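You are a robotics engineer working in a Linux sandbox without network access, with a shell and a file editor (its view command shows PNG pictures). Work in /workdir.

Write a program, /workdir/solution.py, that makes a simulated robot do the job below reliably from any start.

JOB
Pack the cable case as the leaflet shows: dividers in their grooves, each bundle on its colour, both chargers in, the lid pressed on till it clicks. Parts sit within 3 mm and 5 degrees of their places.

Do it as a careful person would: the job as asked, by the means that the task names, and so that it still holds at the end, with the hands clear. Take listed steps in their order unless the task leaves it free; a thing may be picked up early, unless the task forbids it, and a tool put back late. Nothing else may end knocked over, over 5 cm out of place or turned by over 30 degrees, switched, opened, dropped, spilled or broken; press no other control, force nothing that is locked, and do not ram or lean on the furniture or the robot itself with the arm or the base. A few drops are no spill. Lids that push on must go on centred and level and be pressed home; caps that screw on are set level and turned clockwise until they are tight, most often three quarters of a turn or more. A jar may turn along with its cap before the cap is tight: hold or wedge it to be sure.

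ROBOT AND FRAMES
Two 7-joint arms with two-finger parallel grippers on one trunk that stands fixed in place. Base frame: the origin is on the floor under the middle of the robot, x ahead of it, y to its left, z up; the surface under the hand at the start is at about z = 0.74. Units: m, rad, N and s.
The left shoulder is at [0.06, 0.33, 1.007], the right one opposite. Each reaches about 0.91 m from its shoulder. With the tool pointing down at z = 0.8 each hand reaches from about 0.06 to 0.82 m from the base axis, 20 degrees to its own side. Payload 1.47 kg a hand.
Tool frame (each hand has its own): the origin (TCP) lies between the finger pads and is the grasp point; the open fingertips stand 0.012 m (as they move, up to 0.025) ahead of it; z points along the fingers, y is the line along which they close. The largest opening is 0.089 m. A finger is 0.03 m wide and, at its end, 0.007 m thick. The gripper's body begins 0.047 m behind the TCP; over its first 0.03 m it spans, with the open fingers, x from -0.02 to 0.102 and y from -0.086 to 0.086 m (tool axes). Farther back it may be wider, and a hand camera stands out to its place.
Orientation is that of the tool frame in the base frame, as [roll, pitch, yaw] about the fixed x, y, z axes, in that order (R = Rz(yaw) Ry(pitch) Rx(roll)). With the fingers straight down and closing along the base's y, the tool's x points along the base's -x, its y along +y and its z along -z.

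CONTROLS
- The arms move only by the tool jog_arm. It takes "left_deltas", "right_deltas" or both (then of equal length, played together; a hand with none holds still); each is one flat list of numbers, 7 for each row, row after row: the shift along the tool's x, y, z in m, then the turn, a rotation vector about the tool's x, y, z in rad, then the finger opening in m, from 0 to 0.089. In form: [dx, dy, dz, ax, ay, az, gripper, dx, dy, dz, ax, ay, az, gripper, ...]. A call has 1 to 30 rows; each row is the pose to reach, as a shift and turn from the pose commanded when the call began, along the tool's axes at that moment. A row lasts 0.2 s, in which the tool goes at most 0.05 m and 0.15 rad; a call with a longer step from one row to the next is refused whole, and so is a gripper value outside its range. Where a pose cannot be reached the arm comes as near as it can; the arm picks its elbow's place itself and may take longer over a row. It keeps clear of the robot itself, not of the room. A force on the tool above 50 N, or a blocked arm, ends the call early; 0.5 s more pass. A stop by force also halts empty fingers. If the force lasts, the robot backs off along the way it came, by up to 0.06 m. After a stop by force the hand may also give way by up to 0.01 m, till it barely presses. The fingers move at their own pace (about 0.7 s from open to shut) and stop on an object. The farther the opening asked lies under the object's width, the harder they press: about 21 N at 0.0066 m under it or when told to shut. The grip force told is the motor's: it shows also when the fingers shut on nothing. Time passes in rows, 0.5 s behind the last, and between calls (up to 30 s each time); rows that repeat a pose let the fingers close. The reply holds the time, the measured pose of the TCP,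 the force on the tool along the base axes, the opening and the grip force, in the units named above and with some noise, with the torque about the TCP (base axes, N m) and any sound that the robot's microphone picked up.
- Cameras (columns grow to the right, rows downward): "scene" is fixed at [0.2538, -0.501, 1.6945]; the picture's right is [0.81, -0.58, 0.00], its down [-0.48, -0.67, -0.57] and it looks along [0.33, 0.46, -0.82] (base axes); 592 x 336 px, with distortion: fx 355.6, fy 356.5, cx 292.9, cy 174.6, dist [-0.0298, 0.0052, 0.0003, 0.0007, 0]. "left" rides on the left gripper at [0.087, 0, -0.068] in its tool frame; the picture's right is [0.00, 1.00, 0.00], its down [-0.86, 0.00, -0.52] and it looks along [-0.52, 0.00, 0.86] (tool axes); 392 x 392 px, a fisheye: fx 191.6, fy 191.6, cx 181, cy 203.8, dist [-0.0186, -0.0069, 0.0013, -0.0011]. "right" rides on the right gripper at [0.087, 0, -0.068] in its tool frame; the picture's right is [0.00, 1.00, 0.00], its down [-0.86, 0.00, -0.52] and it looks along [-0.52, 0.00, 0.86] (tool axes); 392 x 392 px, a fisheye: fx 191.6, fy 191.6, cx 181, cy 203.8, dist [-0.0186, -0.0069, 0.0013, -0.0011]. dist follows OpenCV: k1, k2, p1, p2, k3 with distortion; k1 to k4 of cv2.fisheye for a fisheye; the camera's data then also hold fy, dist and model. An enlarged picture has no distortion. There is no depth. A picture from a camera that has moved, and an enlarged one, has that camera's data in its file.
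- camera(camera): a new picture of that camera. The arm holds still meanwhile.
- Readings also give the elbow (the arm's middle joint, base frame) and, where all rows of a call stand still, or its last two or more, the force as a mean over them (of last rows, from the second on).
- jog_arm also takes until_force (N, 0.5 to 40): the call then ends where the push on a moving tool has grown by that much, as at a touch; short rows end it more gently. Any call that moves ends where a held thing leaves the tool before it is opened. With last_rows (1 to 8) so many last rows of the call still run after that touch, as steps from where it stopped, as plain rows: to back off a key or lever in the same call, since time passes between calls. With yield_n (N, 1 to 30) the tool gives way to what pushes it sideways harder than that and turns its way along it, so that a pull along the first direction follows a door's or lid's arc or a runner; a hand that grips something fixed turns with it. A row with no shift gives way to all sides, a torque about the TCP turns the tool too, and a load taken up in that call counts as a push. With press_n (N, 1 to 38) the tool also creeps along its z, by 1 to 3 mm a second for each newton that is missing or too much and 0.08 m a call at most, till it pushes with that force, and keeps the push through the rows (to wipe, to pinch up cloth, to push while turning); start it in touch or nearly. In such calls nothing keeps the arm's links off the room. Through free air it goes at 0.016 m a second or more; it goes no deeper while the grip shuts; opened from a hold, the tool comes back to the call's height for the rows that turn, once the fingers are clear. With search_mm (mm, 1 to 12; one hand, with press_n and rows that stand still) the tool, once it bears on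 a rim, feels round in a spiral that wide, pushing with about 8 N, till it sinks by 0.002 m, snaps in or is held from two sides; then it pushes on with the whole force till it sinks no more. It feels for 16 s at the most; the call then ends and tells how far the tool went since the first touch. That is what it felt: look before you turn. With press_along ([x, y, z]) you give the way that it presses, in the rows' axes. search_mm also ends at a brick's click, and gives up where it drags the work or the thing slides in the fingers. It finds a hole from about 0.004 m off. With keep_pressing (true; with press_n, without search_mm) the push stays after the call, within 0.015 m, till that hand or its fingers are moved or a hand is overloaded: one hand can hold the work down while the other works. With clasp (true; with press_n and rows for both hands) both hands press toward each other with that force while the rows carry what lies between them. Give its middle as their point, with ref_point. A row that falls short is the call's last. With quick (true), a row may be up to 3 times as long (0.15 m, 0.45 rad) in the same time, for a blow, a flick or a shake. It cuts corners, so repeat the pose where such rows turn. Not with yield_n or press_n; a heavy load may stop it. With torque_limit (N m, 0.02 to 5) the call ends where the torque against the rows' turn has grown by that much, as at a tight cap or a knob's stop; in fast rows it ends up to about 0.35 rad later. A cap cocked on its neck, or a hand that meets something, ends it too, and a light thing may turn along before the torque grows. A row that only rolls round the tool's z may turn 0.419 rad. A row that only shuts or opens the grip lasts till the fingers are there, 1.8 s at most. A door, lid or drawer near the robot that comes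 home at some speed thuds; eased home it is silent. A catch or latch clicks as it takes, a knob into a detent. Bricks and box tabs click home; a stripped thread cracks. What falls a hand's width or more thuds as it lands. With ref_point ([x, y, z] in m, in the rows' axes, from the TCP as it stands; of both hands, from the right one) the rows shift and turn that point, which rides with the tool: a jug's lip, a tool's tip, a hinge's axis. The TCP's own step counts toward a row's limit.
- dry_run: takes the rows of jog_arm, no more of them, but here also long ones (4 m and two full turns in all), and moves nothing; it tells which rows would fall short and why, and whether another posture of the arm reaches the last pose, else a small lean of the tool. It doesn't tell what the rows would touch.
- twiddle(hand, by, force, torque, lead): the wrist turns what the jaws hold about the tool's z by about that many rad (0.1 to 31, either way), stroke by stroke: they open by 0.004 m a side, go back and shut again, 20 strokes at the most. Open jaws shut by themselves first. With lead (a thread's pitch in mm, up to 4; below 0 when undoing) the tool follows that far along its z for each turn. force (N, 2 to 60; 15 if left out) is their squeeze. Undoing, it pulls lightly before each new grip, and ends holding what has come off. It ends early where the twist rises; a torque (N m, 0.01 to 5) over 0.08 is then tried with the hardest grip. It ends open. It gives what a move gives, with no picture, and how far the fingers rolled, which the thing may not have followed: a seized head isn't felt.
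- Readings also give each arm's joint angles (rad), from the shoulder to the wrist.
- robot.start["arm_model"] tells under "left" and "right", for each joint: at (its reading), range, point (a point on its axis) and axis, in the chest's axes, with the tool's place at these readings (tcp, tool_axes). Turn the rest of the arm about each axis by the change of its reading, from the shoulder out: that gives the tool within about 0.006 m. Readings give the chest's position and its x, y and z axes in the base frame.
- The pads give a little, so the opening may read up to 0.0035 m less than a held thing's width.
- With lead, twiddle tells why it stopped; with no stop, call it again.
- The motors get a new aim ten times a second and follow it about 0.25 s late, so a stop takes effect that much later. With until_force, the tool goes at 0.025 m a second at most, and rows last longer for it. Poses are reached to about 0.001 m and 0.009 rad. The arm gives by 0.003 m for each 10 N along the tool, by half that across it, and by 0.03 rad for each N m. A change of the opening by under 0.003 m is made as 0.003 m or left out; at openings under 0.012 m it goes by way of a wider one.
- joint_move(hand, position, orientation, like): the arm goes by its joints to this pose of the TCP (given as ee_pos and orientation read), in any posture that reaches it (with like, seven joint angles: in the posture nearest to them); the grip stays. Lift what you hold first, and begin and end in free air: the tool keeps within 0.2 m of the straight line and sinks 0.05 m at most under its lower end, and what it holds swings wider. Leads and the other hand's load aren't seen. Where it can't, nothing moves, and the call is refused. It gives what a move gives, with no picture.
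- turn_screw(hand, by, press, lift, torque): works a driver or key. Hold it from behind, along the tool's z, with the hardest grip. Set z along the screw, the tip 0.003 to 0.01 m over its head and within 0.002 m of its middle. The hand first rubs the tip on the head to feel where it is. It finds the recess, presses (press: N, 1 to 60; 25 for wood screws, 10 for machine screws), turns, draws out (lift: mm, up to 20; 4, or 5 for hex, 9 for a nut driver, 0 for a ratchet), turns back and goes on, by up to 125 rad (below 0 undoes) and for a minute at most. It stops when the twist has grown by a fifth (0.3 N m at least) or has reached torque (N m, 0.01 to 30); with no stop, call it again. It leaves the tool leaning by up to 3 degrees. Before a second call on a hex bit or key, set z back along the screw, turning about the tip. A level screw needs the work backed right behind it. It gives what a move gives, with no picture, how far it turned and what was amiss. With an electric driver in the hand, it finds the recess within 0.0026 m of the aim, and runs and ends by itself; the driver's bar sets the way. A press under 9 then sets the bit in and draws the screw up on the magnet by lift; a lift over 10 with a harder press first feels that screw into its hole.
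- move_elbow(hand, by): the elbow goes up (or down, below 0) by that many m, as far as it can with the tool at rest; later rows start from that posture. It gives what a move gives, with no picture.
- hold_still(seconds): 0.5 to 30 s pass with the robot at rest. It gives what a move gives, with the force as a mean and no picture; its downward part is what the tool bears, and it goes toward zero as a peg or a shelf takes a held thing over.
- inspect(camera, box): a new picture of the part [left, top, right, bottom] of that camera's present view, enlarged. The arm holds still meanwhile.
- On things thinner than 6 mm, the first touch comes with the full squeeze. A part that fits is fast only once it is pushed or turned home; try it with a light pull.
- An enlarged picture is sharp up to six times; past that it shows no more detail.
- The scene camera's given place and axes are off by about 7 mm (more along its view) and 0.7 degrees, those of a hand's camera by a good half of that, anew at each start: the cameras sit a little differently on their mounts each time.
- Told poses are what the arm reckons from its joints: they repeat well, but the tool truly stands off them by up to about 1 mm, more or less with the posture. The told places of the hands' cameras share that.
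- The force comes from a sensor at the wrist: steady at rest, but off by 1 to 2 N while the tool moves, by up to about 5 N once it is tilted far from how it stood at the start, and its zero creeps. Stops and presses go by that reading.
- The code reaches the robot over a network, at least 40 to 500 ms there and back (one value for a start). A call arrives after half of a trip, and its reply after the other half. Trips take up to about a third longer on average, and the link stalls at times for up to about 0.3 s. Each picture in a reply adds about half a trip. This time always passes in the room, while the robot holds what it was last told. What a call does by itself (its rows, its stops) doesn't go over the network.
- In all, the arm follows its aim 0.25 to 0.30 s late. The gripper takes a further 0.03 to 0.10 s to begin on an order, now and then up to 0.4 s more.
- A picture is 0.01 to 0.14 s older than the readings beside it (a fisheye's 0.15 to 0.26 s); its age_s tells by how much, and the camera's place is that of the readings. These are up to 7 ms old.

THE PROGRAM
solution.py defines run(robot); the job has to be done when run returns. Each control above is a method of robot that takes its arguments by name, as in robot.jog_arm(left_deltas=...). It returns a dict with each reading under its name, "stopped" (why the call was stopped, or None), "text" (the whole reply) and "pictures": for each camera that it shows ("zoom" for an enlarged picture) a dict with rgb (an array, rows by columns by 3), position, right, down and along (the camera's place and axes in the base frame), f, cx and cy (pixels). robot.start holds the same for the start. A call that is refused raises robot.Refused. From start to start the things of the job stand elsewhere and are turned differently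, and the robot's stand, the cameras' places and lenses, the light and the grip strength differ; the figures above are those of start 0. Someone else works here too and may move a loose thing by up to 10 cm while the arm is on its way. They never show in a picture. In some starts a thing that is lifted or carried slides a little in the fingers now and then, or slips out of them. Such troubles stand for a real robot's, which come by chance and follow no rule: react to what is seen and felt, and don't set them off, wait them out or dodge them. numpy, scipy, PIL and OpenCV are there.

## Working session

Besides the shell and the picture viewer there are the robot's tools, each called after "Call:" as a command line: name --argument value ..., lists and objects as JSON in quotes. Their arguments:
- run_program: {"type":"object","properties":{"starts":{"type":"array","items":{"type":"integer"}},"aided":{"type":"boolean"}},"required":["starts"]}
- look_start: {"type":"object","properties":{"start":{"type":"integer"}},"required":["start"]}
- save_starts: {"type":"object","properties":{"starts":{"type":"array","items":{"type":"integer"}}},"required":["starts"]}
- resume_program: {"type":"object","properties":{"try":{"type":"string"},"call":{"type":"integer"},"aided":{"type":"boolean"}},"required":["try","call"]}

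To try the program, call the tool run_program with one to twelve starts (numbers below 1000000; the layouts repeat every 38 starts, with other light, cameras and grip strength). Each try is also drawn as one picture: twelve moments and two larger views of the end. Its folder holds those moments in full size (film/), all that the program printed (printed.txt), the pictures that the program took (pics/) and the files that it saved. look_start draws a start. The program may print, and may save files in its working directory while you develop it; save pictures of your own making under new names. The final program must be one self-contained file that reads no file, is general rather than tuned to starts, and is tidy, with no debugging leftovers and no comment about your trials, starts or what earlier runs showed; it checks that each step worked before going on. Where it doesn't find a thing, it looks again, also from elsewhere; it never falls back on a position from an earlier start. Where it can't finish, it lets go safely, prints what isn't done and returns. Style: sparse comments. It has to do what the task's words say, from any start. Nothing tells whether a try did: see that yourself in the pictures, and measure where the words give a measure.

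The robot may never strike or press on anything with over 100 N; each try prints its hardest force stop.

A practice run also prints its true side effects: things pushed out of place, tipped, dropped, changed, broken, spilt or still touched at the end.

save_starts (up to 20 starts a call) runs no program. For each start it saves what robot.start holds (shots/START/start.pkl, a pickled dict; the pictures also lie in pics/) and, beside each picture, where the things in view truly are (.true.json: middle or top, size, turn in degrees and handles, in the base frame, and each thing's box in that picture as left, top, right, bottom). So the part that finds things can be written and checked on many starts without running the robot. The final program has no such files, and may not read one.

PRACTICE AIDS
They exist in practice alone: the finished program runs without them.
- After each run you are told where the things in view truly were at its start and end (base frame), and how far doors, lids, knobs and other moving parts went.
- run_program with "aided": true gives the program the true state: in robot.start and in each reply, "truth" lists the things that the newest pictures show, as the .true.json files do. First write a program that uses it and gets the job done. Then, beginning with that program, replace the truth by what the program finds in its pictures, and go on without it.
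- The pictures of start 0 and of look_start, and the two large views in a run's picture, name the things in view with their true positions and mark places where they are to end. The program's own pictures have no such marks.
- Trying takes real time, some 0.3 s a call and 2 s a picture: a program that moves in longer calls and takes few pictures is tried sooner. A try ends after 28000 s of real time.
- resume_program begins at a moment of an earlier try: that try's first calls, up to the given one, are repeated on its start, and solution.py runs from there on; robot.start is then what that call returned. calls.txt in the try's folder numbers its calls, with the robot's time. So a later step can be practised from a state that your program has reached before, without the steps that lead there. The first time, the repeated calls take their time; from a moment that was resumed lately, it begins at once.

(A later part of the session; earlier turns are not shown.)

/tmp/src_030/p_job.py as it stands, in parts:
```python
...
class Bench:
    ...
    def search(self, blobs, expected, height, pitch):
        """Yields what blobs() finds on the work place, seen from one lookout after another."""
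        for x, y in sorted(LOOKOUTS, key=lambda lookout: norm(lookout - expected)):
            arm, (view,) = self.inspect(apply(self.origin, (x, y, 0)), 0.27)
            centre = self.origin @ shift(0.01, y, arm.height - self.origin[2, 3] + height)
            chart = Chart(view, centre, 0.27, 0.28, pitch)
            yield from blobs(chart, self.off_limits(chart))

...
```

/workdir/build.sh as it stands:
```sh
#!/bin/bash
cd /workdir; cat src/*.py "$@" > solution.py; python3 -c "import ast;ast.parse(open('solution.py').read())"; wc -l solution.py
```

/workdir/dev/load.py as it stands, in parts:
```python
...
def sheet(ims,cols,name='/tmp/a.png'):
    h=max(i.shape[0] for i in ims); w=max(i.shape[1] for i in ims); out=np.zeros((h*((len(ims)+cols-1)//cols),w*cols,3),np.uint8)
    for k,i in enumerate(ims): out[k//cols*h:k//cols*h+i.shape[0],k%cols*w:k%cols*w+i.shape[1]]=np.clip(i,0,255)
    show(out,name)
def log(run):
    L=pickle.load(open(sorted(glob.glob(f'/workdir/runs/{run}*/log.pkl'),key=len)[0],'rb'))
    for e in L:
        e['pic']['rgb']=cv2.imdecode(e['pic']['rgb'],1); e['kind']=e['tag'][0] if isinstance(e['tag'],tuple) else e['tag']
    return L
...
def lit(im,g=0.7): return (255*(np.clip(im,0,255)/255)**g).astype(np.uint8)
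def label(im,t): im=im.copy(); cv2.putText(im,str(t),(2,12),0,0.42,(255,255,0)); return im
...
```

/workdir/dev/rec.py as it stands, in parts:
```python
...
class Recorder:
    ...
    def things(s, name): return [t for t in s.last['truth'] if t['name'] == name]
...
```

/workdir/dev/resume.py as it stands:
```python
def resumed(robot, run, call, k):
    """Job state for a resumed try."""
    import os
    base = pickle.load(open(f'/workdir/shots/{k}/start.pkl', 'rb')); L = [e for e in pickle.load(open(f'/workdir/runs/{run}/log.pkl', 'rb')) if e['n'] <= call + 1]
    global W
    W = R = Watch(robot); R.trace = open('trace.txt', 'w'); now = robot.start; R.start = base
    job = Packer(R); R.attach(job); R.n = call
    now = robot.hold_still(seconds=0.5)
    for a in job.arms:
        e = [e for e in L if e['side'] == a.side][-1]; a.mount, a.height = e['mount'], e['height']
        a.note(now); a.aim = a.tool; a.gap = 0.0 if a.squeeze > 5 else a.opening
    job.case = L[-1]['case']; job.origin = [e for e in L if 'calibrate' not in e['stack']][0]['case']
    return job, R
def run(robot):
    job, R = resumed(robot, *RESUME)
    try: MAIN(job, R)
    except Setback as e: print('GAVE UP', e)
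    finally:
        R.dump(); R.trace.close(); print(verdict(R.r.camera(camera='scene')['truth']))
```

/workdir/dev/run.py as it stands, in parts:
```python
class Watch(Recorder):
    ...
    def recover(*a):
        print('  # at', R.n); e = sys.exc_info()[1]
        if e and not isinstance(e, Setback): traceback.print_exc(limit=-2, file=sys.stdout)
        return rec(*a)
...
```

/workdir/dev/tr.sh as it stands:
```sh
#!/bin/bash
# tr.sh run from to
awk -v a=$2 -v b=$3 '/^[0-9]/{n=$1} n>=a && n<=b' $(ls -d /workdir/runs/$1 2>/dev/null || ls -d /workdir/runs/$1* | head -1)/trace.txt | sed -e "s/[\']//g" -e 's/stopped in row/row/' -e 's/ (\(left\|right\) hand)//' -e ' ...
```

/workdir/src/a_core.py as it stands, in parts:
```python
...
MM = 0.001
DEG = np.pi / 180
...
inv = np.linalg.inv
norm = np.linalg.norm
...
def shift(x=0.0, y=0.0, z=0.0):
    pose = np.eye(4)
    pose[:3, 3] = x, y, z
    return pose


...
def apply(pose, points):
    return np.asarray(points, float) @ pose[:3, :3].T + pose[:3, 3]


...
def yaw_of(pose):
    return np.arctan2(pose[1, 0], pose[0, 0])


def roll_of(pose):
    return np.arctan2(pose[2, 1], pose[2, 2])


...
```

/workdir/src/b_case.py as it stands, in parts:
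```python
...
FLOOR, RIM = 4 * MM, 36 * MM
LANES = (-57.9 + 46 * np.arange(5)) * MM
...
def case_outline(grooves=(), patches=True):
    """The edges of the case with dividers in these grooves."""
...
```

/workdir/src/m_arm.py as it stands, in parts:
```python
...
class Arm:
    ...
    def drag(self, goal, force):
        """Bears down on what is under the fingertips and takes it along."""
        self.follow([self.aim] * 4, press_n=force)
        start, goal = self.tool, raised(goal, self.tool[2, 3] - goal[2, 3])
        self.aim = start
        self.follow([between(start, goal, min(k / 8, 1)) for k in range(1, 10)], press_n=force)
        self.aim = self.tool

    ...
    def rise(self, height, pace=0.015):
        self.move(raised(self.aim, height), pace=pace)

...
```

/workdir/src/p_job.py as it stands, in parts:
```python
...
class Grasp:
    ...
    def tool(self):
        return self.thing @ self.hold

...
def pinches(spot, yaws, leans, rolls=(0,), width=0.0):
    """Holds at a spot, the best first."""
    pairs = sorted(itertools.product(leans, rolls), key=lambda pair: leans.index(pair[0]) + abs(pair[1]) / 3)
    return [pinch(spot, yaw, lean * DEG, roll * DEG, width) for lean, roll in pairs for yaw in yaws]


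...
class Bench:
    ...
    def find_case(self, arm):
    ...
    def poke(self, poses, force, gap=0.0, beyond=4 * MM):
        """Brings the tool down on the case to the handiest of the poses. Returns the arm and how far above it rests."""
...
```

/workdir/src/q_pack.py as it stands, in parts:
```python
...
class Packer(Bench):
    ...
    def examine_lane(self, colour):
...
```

```bash
cd /workdir; cat > /tmp/t67.py <<'E'
import glob,re
for d in sorted(glob.glob('/workdir/runs/0[2-4]*/trace.txt')):
    L=open(d).read().split('\n'); t0=None; k=0
    for i,l in enumerate(L):
        m=re.match(r'(\d+) t([\d.]+) (\[.*?\])',l)
        if not m: continue
        if "'take', 'grip'" in l: t0=float(m[2]); k+=1
        if 'left the tool' in l:
            nm=re.match(r'\s+(.*?) in tool',L[i+1]); pos=re.search(r'(left|right) (\[.*?\])',l)[2]
            print(d.split('/')[-2],m[1],'grip#',k,'dt %.0f'%(float(m[2])-(t0 or 0)),m[3].replace("'",''),nm and nm[1],re.sub(r'\s+',' ',pos))
E
python3 /tmp/t67.py; head -40 runs/044_start47/printed.txt | grep -v "# at" | cut -c1-150
```

```text
021_start6 50 grip# 1 dt 13 [recover, travel, move] None [ -28.6 -222.2 117.9]
029_start35 120 grip# 3 dt 6 [hover, travel, swing] case divider [ 59.9 -156.1 115.5]
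030_start11 139 grip# 4 dt 5 [carry, glide, play] case divider [ 56.2 -227.1 96.4]
031_start11 84 grip# 2 dt 2 [take, move, play] case divider [ 3.7 -292. 89.4]
031_start35 60 grip# 1 dt 2 [take, move, play] case divider [ -34.7 -290.3 90.4]
031_start35 114 grip# 3 dt 2 [take, move, play] case divider [ 72.6 -270.1 86.4]
037_start12 92 grip# 2 dt 5 [carry, glide, play] case divider [ -0.6 -203.2 97.4]
037_start12 222 grip# 6 dt 8 [pick_up_divider, turn_over, swing] case divider [-191.3 -90.8 165. ]
037_start12 276 grip# 7 dt 4 [carry, glide, play] case divider [-217. -189.4 107.6]
037_start23 134 grip# 4 dt 2 [take, move, play] case divider [ 73.9 -290.8 90.2]
037_start28 368 grip# 9 dt 38 [swing, glide, play] cable bundle [-131.3 -72.6 161.4]
038_start30 58 grip# 1 dt 2 [take, move, play] case divider [ -33.2 -292.6 89.6]
038_start30 159 grip# 4 dt 2 [take, move, play] case divider [ 38.5 -292.1 89. ]
038_start35 144 grip# 4 dt 0 [turn_over, take, grip] None [ -16.2 -193.5 37. ]
038_start35 753 grip# 12 dt 0 [turn_over, take, grip] None [ -39. -289.9 37.8]
039_start7 264 grip# 5 dt 2 [take, move, play] case divider [-152.1 46.6 59.1]
040_start12 99 grip# 2 dt 8 [carry, glide, play] case divider [-4.7 90.7 97.4]
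040_start12 156 grip# 4 dt 8 [pick_up_divider, turn_over, swing] case divider [-191.2 -88.3 163.2]
040_start12 259 grip# 7 dt 15 [pick_up_divider, turn_over, swing] case divider [-163.4 -59.8 160.7]
040_start12 429 grip# 12 dt 8 [carry, glide, play] case divider [-150. -11.4 137.3]
040_start12 496 grip# 13 dt 22 [pick_up_divider, turn_over, grip] case divider [-137.1 -120.9 170. ]
040_start12 564 grip# 15 dt 9 [pick_up_divider, turn_over, swing] case divider [-190.9 -120.6 174.4]
040_start12 754 grip# 19 dt 2 [take, move, play] case divider [-152.5 48.5 60.1]
040_start12 932 grip# 23 dt 2 [take, move, play] case divider [-263.2 -283.5 52. ]
040_start12 1013 grip# 24 dt 50 [carry, glide, play] case divider [-0.4 10.3 98.4]
040_start12 1071 grip# 26 dt 12 [carry, glide, play] case divider [-152.1 -53.4 163.6]
040_start12 1142 grip# 27 dt 6 [carry, glide, play] case divider [-159.1 26. 105.5]
040_start12 1253 grip# 29 dt 5 [carry, glide, play] case divider [-153.6 52.2 123.5]
040_start12 1321 grip# 30 dt 12 [pick_up_divider, turn_over, swing] case divider [-189.2 -95.2 168.9]
040_start19 122 grip# 3 dt 10 [pick_up_divider, turn_over, swing] case divider [-186.1 -39.3 168.7]
040_start7 119 grip# 3 dt 9 [pick_up_divider, turn_over, swing] case divider [-190.7 -51.6 171. ]
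040_start7 242 grip# 7 dt 22 [turn_over, move, play] case divider [-147.6 -97.2 197.9]
040_start7 279 grip# 8 dt 3 [carry, move, play] case divider [ 37.2 -291.1 96.2]
041_start12 316 grip# 6 dt 25 [pick_up_divider, turn_over, swing] case divider [-153.2 -4. 168.2]
041_start7 93 grip# 2 dt 5 [carry, glide, play] case divider [-5.9 -1.8 96.7]
041_start7 148 grip# 4 dt 4 [carry, move, play] case divider [ -0.7 -56.8 161.9]
043_start44 535 grip# 15 dt 7 [carry, move, play] case lid [158.1 114.9 64. ]
043_start44 560 grip# 16 dt 8 [carry, glide, play] case lid [53.7 69.4 99.1]
043_start45 481 grip# 13 dt 2 [take, move, play] case lid [161.5 -14. 80.7]
044_start47 1569 grip# 15 dt 356 [travel, move, play] None [200.1 -59. 83.5]
  ## drop 190 bundle at [  0. 141.  50.] -> [ -9. 200.  12.] 3.0 174
lay_bundle: the left arm the held thing left the tool
lay_bundle: it is no longer where it was
lay_bundle: it is no longer where it was
  ## drop 538 bundle at [ -0. 172.  50.] -> [ -7. 173.  13.] 0.0 0
lay_bundle: the left arm the held thing left the tool
lay_bundle: the fingers met something
lay_bundle: the fingers met something
lay_bundle: the fingers met something
lay_bundle: the fingers met something
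  # slid 836 cable bundle [ 4. 28.  4.] tilt 21 op 0.0063
lay_bundle: the fingers met something
lay_bundle: the case was not found
lay_bundle: the case was not found
FAILED bundle (3,)
lay_bundle: the left arm has no way there
lay_bundle: the case was not found
lay_bundle: the case was not found
lay_bundle: the case was not found
lay_bundle: the case was not found
lay_bundle: the case was not found
lay_bundle: the case was not found
```

```bash
cd /workdir; dev/tr.sh 044_start47 826 840; dev/tr.sh 044_start46 1425 1434; dev/tr.sh 044_start48 636 645;  cat > /tmp/t68.py <<'E'
exec(open('/workdir/dev/load.py').read())
ims=[]
for run,lo,hi in (('044_start48',633,700),('044_start48',808,845),('044_start48',600,630),('044_start46',195,215)):
    for e in log(run):
        if lo<=e['n']<=hi and e['side']!='scene' and ('stereo' in e['stack'] or 'sight' in e['stack'] or 'lower_charger' in e['stack'] or 'examine_lane' in e['stack']) and e['pic'].get('model')!='fisheye':
            ims.append(label(cv2.resize(lit(e['pic']['rgb']),(375,375)),f"{e['n']} {e['stack'][-3]}"))
print(len(ims)); sheet(ims[:4]+ims[-8:],4)
E
python3 /tmp/t68.py
```

```text
826 t1136.5 move.play right [-319. 233.5 232.9] F[0.5, -0.7, -1.1] el-0.33,-0.0 op0.0 g22.8 
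827 t1140.1 travel.swing left [-24.1 173.1 117.3] F[-0.8, 0.2, -0.4] el0.25,0.0 op0.0 g22.7 
828 t1141.3 move.play left [-24.3 173.3 67.8] F[-0.9, 0.2, -0.2] el0.23,0.0 op0.0521 g0.1 
829 t1142.4 move.play left [-24.2 173.4 67.9] F[-0.8, 0.3, -0.3] el0.23,0.0 op0.0521 g0.1 
830 t1146.6 take.feel left [-24.5 173. 30.7] F[-1.0, 0.2, 0.8] el0.22,0.0 op0.0521 g0.1 row 17: TOUCH 
831 t1147.6 move.play left [-24.4 172.9 31.8] F[-0.7, 0.0, -0.2] el0.22,0.0 op0.0521 g0.1 
832 t1153.3 take.grip left [-24.4 172. 34.5] F[-1.0, 1.1, 5.6] el0.22,0.0 op0.0357 g27.6 
833 t1155.3 move.play left [-24.3 173.6 74.9] F[-0.9, 0.2, -5.1] el0.23,0.0 op0.0363 g28.0 | bundle [22. -4.6 29. ] yaw 90.0 tilt 7
834 t1156.5 move.play left [-24.2 173.2 95.5] F[-0.6, 0.2, -5.0] el0.24,0.0 op0.0363 g28.0 | bundle [21.9 -5. 29.6] yaw 90.0 tilt 8
835 t1159.4 glide.play left [155.5 166.7 95.6] F[-0.7, 0.1, -5.4] el0.32,-0.1 op0.0359 g27.8 | bundle [22.1 -5.2 30.6] yaw 90.0 tilt 11
836 t1161.8 move.play left [155.2 165.6 48.3] F[-0.8, 0.2, 4.1] el0.30,-0.1 op0.0063 g27.7 | bundle [26.4 23.6 32.8] yaw 90.0 tilt 21
837 t1162.8 put_down.feel left [155.4 165.8 48.4] F[-0.5, 0.1, 0.3] el0.30,-0.1 op0.0063 g28.4 row 2: TOUCH | bundle [26.3 23.6 33. ] yaw 90.0 tilt 21
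838 t1164.8 release.grip left [155.8 166. 49.5] F[-0.7, 0.3, -0.3] el0.30,-0.1 op0.0517 g0.0 | bundle [26.4 29.2 34.2] yaw 98.0 tilt 21
839 t1166.7 move.play left [156. 166.4 99.4] F[-0.9, -0.1, -0.3] el0.32,-0.1 op0.0517 g0.1 
840 t1168.2 move.play left [155.6 166.1 117.8] F[-0.9, 0.2, -0.4] el0.33,-0.1 op0.0 g22.6 

1425 t2080.2 move.play left [-59.9 23.6 201.3] F[0.1, 0.1, 0.8] el0.29,0.1 op0.0 g21.3 
1427 t2083.5 travel.swing left [ 27. -117. 116.6] F[-0.7, 0.0, 1.6] el0.20,-0.0 op0.0 g21.2 
1428 t2084.9 move.play left [ 26.9 -116.7 84.6] F[-0.5, 0.0, 1.3] el0.19,-0.0 op0.0 g20.8 
1429 t2087.7 poke.feel left [ 26.6 -116.7 61.4] F[-0.6, 0.2, 1.5] el0.18,-0.1 op0.0 g20.8 
1430 t2090.3 poke.feel left [ 26.6 -116.6 57.1] F[-0.8, -0.1, 2.2] el0.18,-0.1 op0.0 g21.8 row 9: TOUCH 
1431 t2092.1 move.play left [ 26.8 -116.8 91.9] F[-0.6, -0.2, 1.3] el0.19,-0.0 op0.0 g21.1 | note poke 1.5
1432 t2093.2 move.play left [ 26.7 -116.5 116.7] F[-0.3, 0.1, 1.3] el0.19,-0.0 op0.0 g21.1 
1433 t2095.4 travel.swing left [ 88.1 18.5 181.5] F[-0.1, 0.2, 0.6] el0.25,0.0 op0.0 g21.2 
1434 t2096.6 move.play left [ 88.1 18.2 181.7] F[-0.1, 0.3, 0.5] el0.25,0.0 op0.0 g21.6 

636 t996.8 move.play left [-61.9 31.9 209.2] F[-0.2, -0.1, 0.0] el0.29,0.0 op0.0 g18.8 
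638 t999.8 travel.swing left [ -47.9 -116.5 118.1] F[-0.1, 0.1, 0.4] el0.21,-0.0 op0.0 g19.3 
639 t1001.1 move.play left [ -48.2 -116.3 84. ] F[-0.2, -0.3, 0.1] el0.20,-0.0 op0.0 g18.9 
640 t1003.8 poke.feel left [ -47.8 -116.4 60.3] F[-0.2, -0.3, 0.3] el0.19,-0.0 op0.0 g18.3 
641 t1005.8 poke.feel left [ -47.5 -116.6 60.2] F[-0.4, 0.3, 0.8] el0.19,-0.0 op0.0 g18.6 row 6: TOUCH 
642 t1007.5 move.play left [ -48.1 -116.2 95.2] F[0.0, -0.1, 0.1] el0.20,-0.0 op0.0 g19.1 | note poke 5.2
643 t1008.6 move.play left [ -48.1 -116.3 117.8] F[0.0, -0.1, 0.2] el0.20,-0.0 op0.0 g18.4 
644 t1010.7 travel.swing left [-59. 31.9 189.8] F[-0.1, -0.1, 0.1] el0.29,0.0 op0.0 g18.9 
645 t1011.8 move.play left [-59.3 32.4 188.8] F[0.0, -0.1, 0.2] el0.29,0.0 op0.0 g18.7 
12
```

View /tmp/a.png

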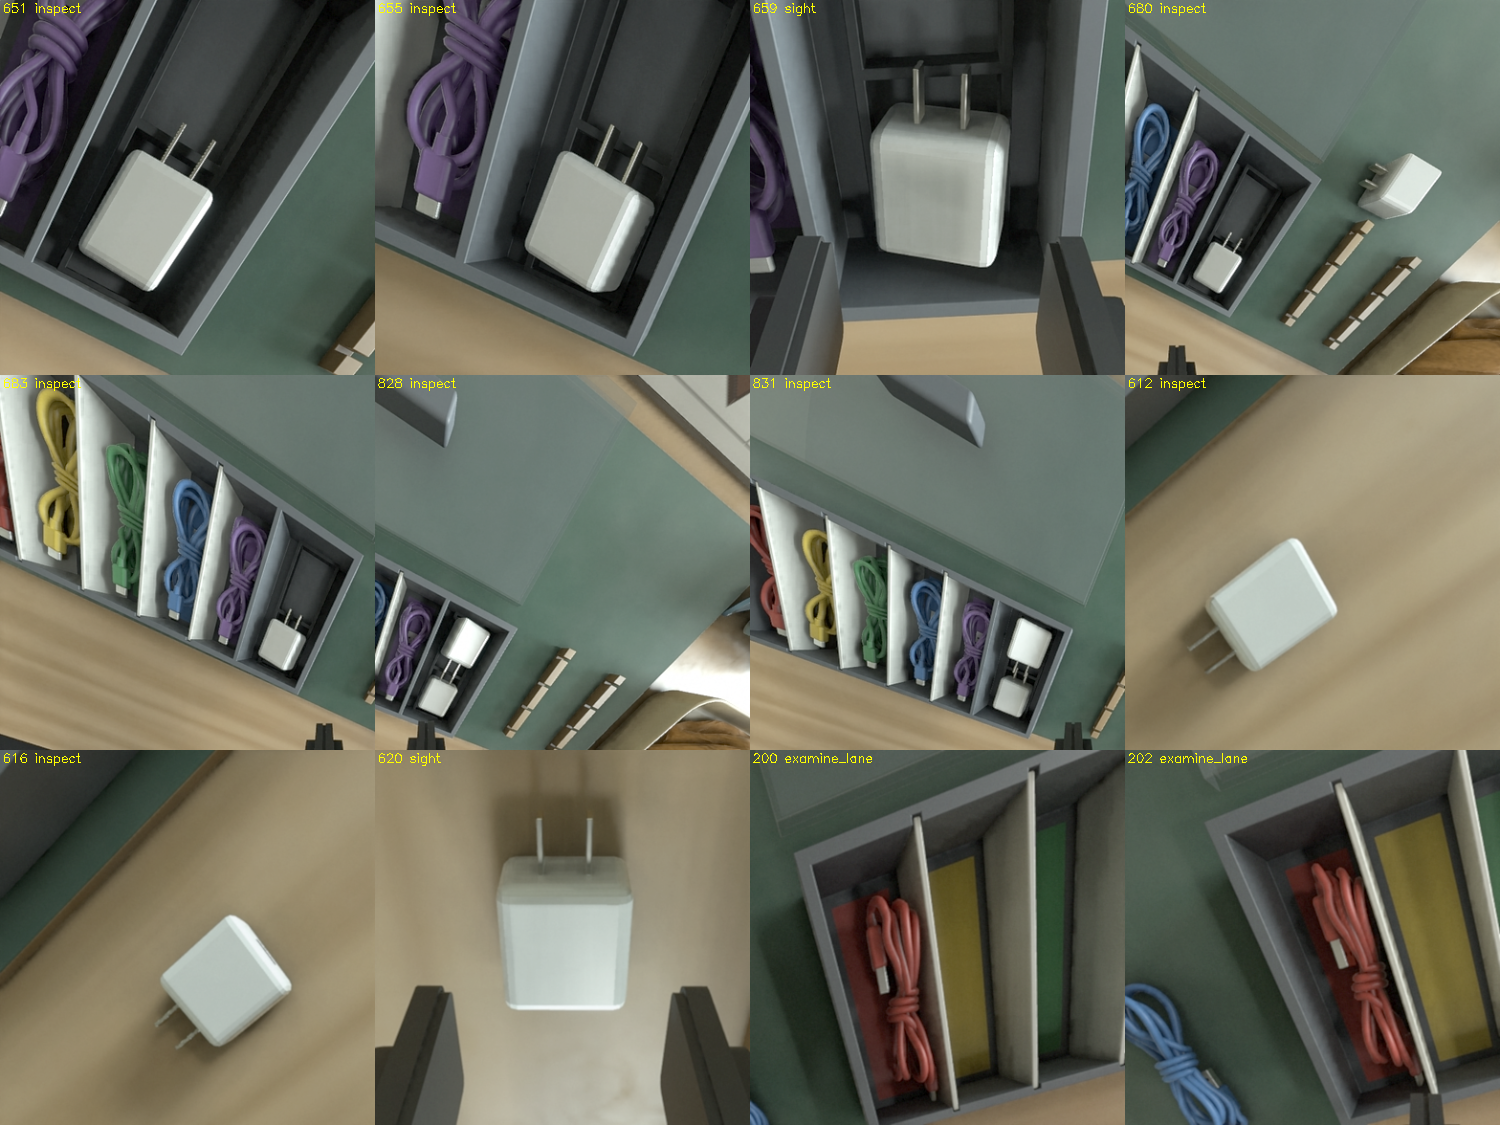

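```bash
cd /workdir; cat > dev/x8.py <<'E'
RESUME = ('044_start46', 191, 8)
def MAIN(job, R):
    job.outline = case_outline(range(4), patches=False); c = 4
    job.recover(); job.find_case(job.arms[0])
    def state():
        R.camera(camera='scene')
        p = apply(job.case, (0, LANES[c], 0.017)); t = min(R.things('cable bundle'), key=lambda t: norm(p - t['centre']))
        return f"{(apply(inv(job.case), t['centre']) * 1000 - (0, LANES[c] * 1000, 17)).round(1)} y{t['yaw'] - yaw_of(job.case) / DEG:.0f} t{t['tilt']}"
    seat = shift(0, LANES[c], FLOOR)
    print(state())
    for way, x, f in [(1, 0.005, 3)] * 5 + [(-1, 0.005, 3)] * 3 + [(1, 0.028, 3)] * 3 + [(-1, 0.005, 6)] * 3:
        arm, h = job.poke(pinches(seat @ shift(x, -way * 0.011, 0.026), (0, np.pi), (0, 8)), 3, beyond=3 * MM)
        arm.drag(shift(*job.case[:3, 1] * way * 0.022) @ arm.aim, f); z = arm.tool[2, 3] - job.case[2, 3] - 0.025
        arm.rise(0.03); e = job.examine_lane(c)
        print(way, x, f, 'h %.1f z %.1f' % (h * 1000, z * 1000), state(), None if e is None else round(roll_of(e) / DEG))
E
ls shots | tr '\n' ' '; ./build.sh dev/rec.py dev/run.py dev/resume.py dev/x8.py
```

```text
0 1 10 11 12 13 14 15 16 17 18 19 2 20 21 22 23 24 25 26 27 28 29 3 30 31 32 33 34 35 36 37 4 5 6 7 8 9 2078 solution.py
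```

Call:
save_starts --starts '[46,47,48]'

```text
shots/46: start.pkl, pics/000_scene.true.json, pics/000_right.true.json, pics/000_left.true.json
shots/47: start.pkl, pics/000_scene.true.json, pics/000_right.true.json, pics/000_left.true.json
shots/48: start.pkl, pics/000_scene.true.json, pics/000_right.true.json, pics/000_left.true.json
```

```bash
cd /workdir; ls; ls src dev; wc -l src/*; cat dev/x8.py; cat dev/resume.py; cat build.sh
```

```text
build.sh
dev
lay.py
lay2.py
pics
runs
shots
solution.py
src
start0
dev:
c1.py
e1.py
e10.py
e11.py
e2.py
e3.py
e4.py
e5.py
e6.py
e7.py
e8.py
e9.py
geo.pkl
geo.py
kin.py
leaf.py
load.py
mont.py
rec.py
resume.py
run.py
t_case.py
tr.sh
util.py
x1.py
x2.py
x3.py
x4.py
x5.py
x6.py
x7.py
x8.py
xlib.py

src:
a_core.py
b_case.py
c_divider.py
d_bundle.py
e_charger.py
f_lid.py
m_arm.py
p_job.py
q_pack.py
z_run.py
  412 src/a_core.py
  102 src/b_case.py
  112 src/c_divider.py
  110 src/d_bundle.py
   49 src/e_charger.py
   72 src/f_lid.py
  237 src/m_arm.py
  408 src/p_job.py
  434 src/q_pack.py
    4 src/z_run.py
 1940 total
RESUME = ('044_start46', 191, 8)
def MAIN(job, R):
    job.outline = case_outline(range(4), patches=False); c = 4
    job.recover(); job.find_case(job.arms[0])
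    def state():
        R.camera(camera='scene')
        p = apply(job.case, (0, LANES[c], 0.017)); t = min(R.things('cable bundle'), key=lambda t: norm(p - t['centre']))
        return f"{(apply(inv(job.case), t['centre']) * 1000 - (0, LANES[c] * 1000, 17)).round(1)} y{t['yaw'] - yaw_of(job.case) / DEG:.0f} t{t['tilt']}"
    seat = shift(0, LANES[c], FLOOR)
    print(state())
    for way, x, f in [(1, 0.005, 3)] * 5 + [(-1, 0.005, 3)] * 3 + [(1, 0.028, 3)] * 3 + [(-1, 0.005, 6)] * 3:
        arm, h = job.poke(pinches(seat @ shift(x, -way * 0.011, 0.026), (0, np.pi), (0, 8)), 3, beyond=3 * MM)
        arm.drag(shift(*job.case[:3, 1] * way * 0.022) @ arm.aim, f); z = arm.tool[2, 3] - job.case[2, 3] - 0.025
        arm.rise(0.03); e = job.examine_lane(c)
        print(way, x, f, 'h %.1f z %.1f' % (h * 1000, z * 1000), state(), None if e is None else round(roll_of(e) / DEG))
def resumed(robot, run, call, k):
    """Job state for a resumed try."""
    import os
    base = pickle.load(open(f'/workdir/shots/{k}/start.pkl', 'rb')); L = [e for e in pickle.load(open(f'/workdir/runs/{run}/log.pkl', 'rb')) if e['n'] <= call + 1]
    global W
    W = R = Watch(robot); R.trace = open('trace.txt', 'w'); now = robot.start; R.start = base
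    job = Packer(R); R.attach(job); R.n = call
    now = robot.hold_still(seconds=0.5)
    for a in job.arms:
        e = [e for e in L if e['side'] == a.side][-1]; a.mount, a.height = e['mount'], e['height']
        a.note(now); a.aim = a.tool; a.gap = 0.0 if a.squeeze > 5 else a.opening
    job.case = L[-1]['case']; job.origin = [e for e in L if 'calibrate' not in e['stack']][0]['case']
    return job, R
def run(robot):
    job, R = resumed(robot, *RESUME)
    try: MAIN(job, R)
    except Setback as e: print('GAVE UP', e)
    finally:
        R.dump(); R.trace.close(); print(verdict(R.r.camera(camera='scene')['truth']))
#!/bin/bash
cd /workdir; cat src/*.py "$@" > solution.py; python3 -c "import ast;ast.parse(open('solution.py').read())"; wc -l solution.py
```

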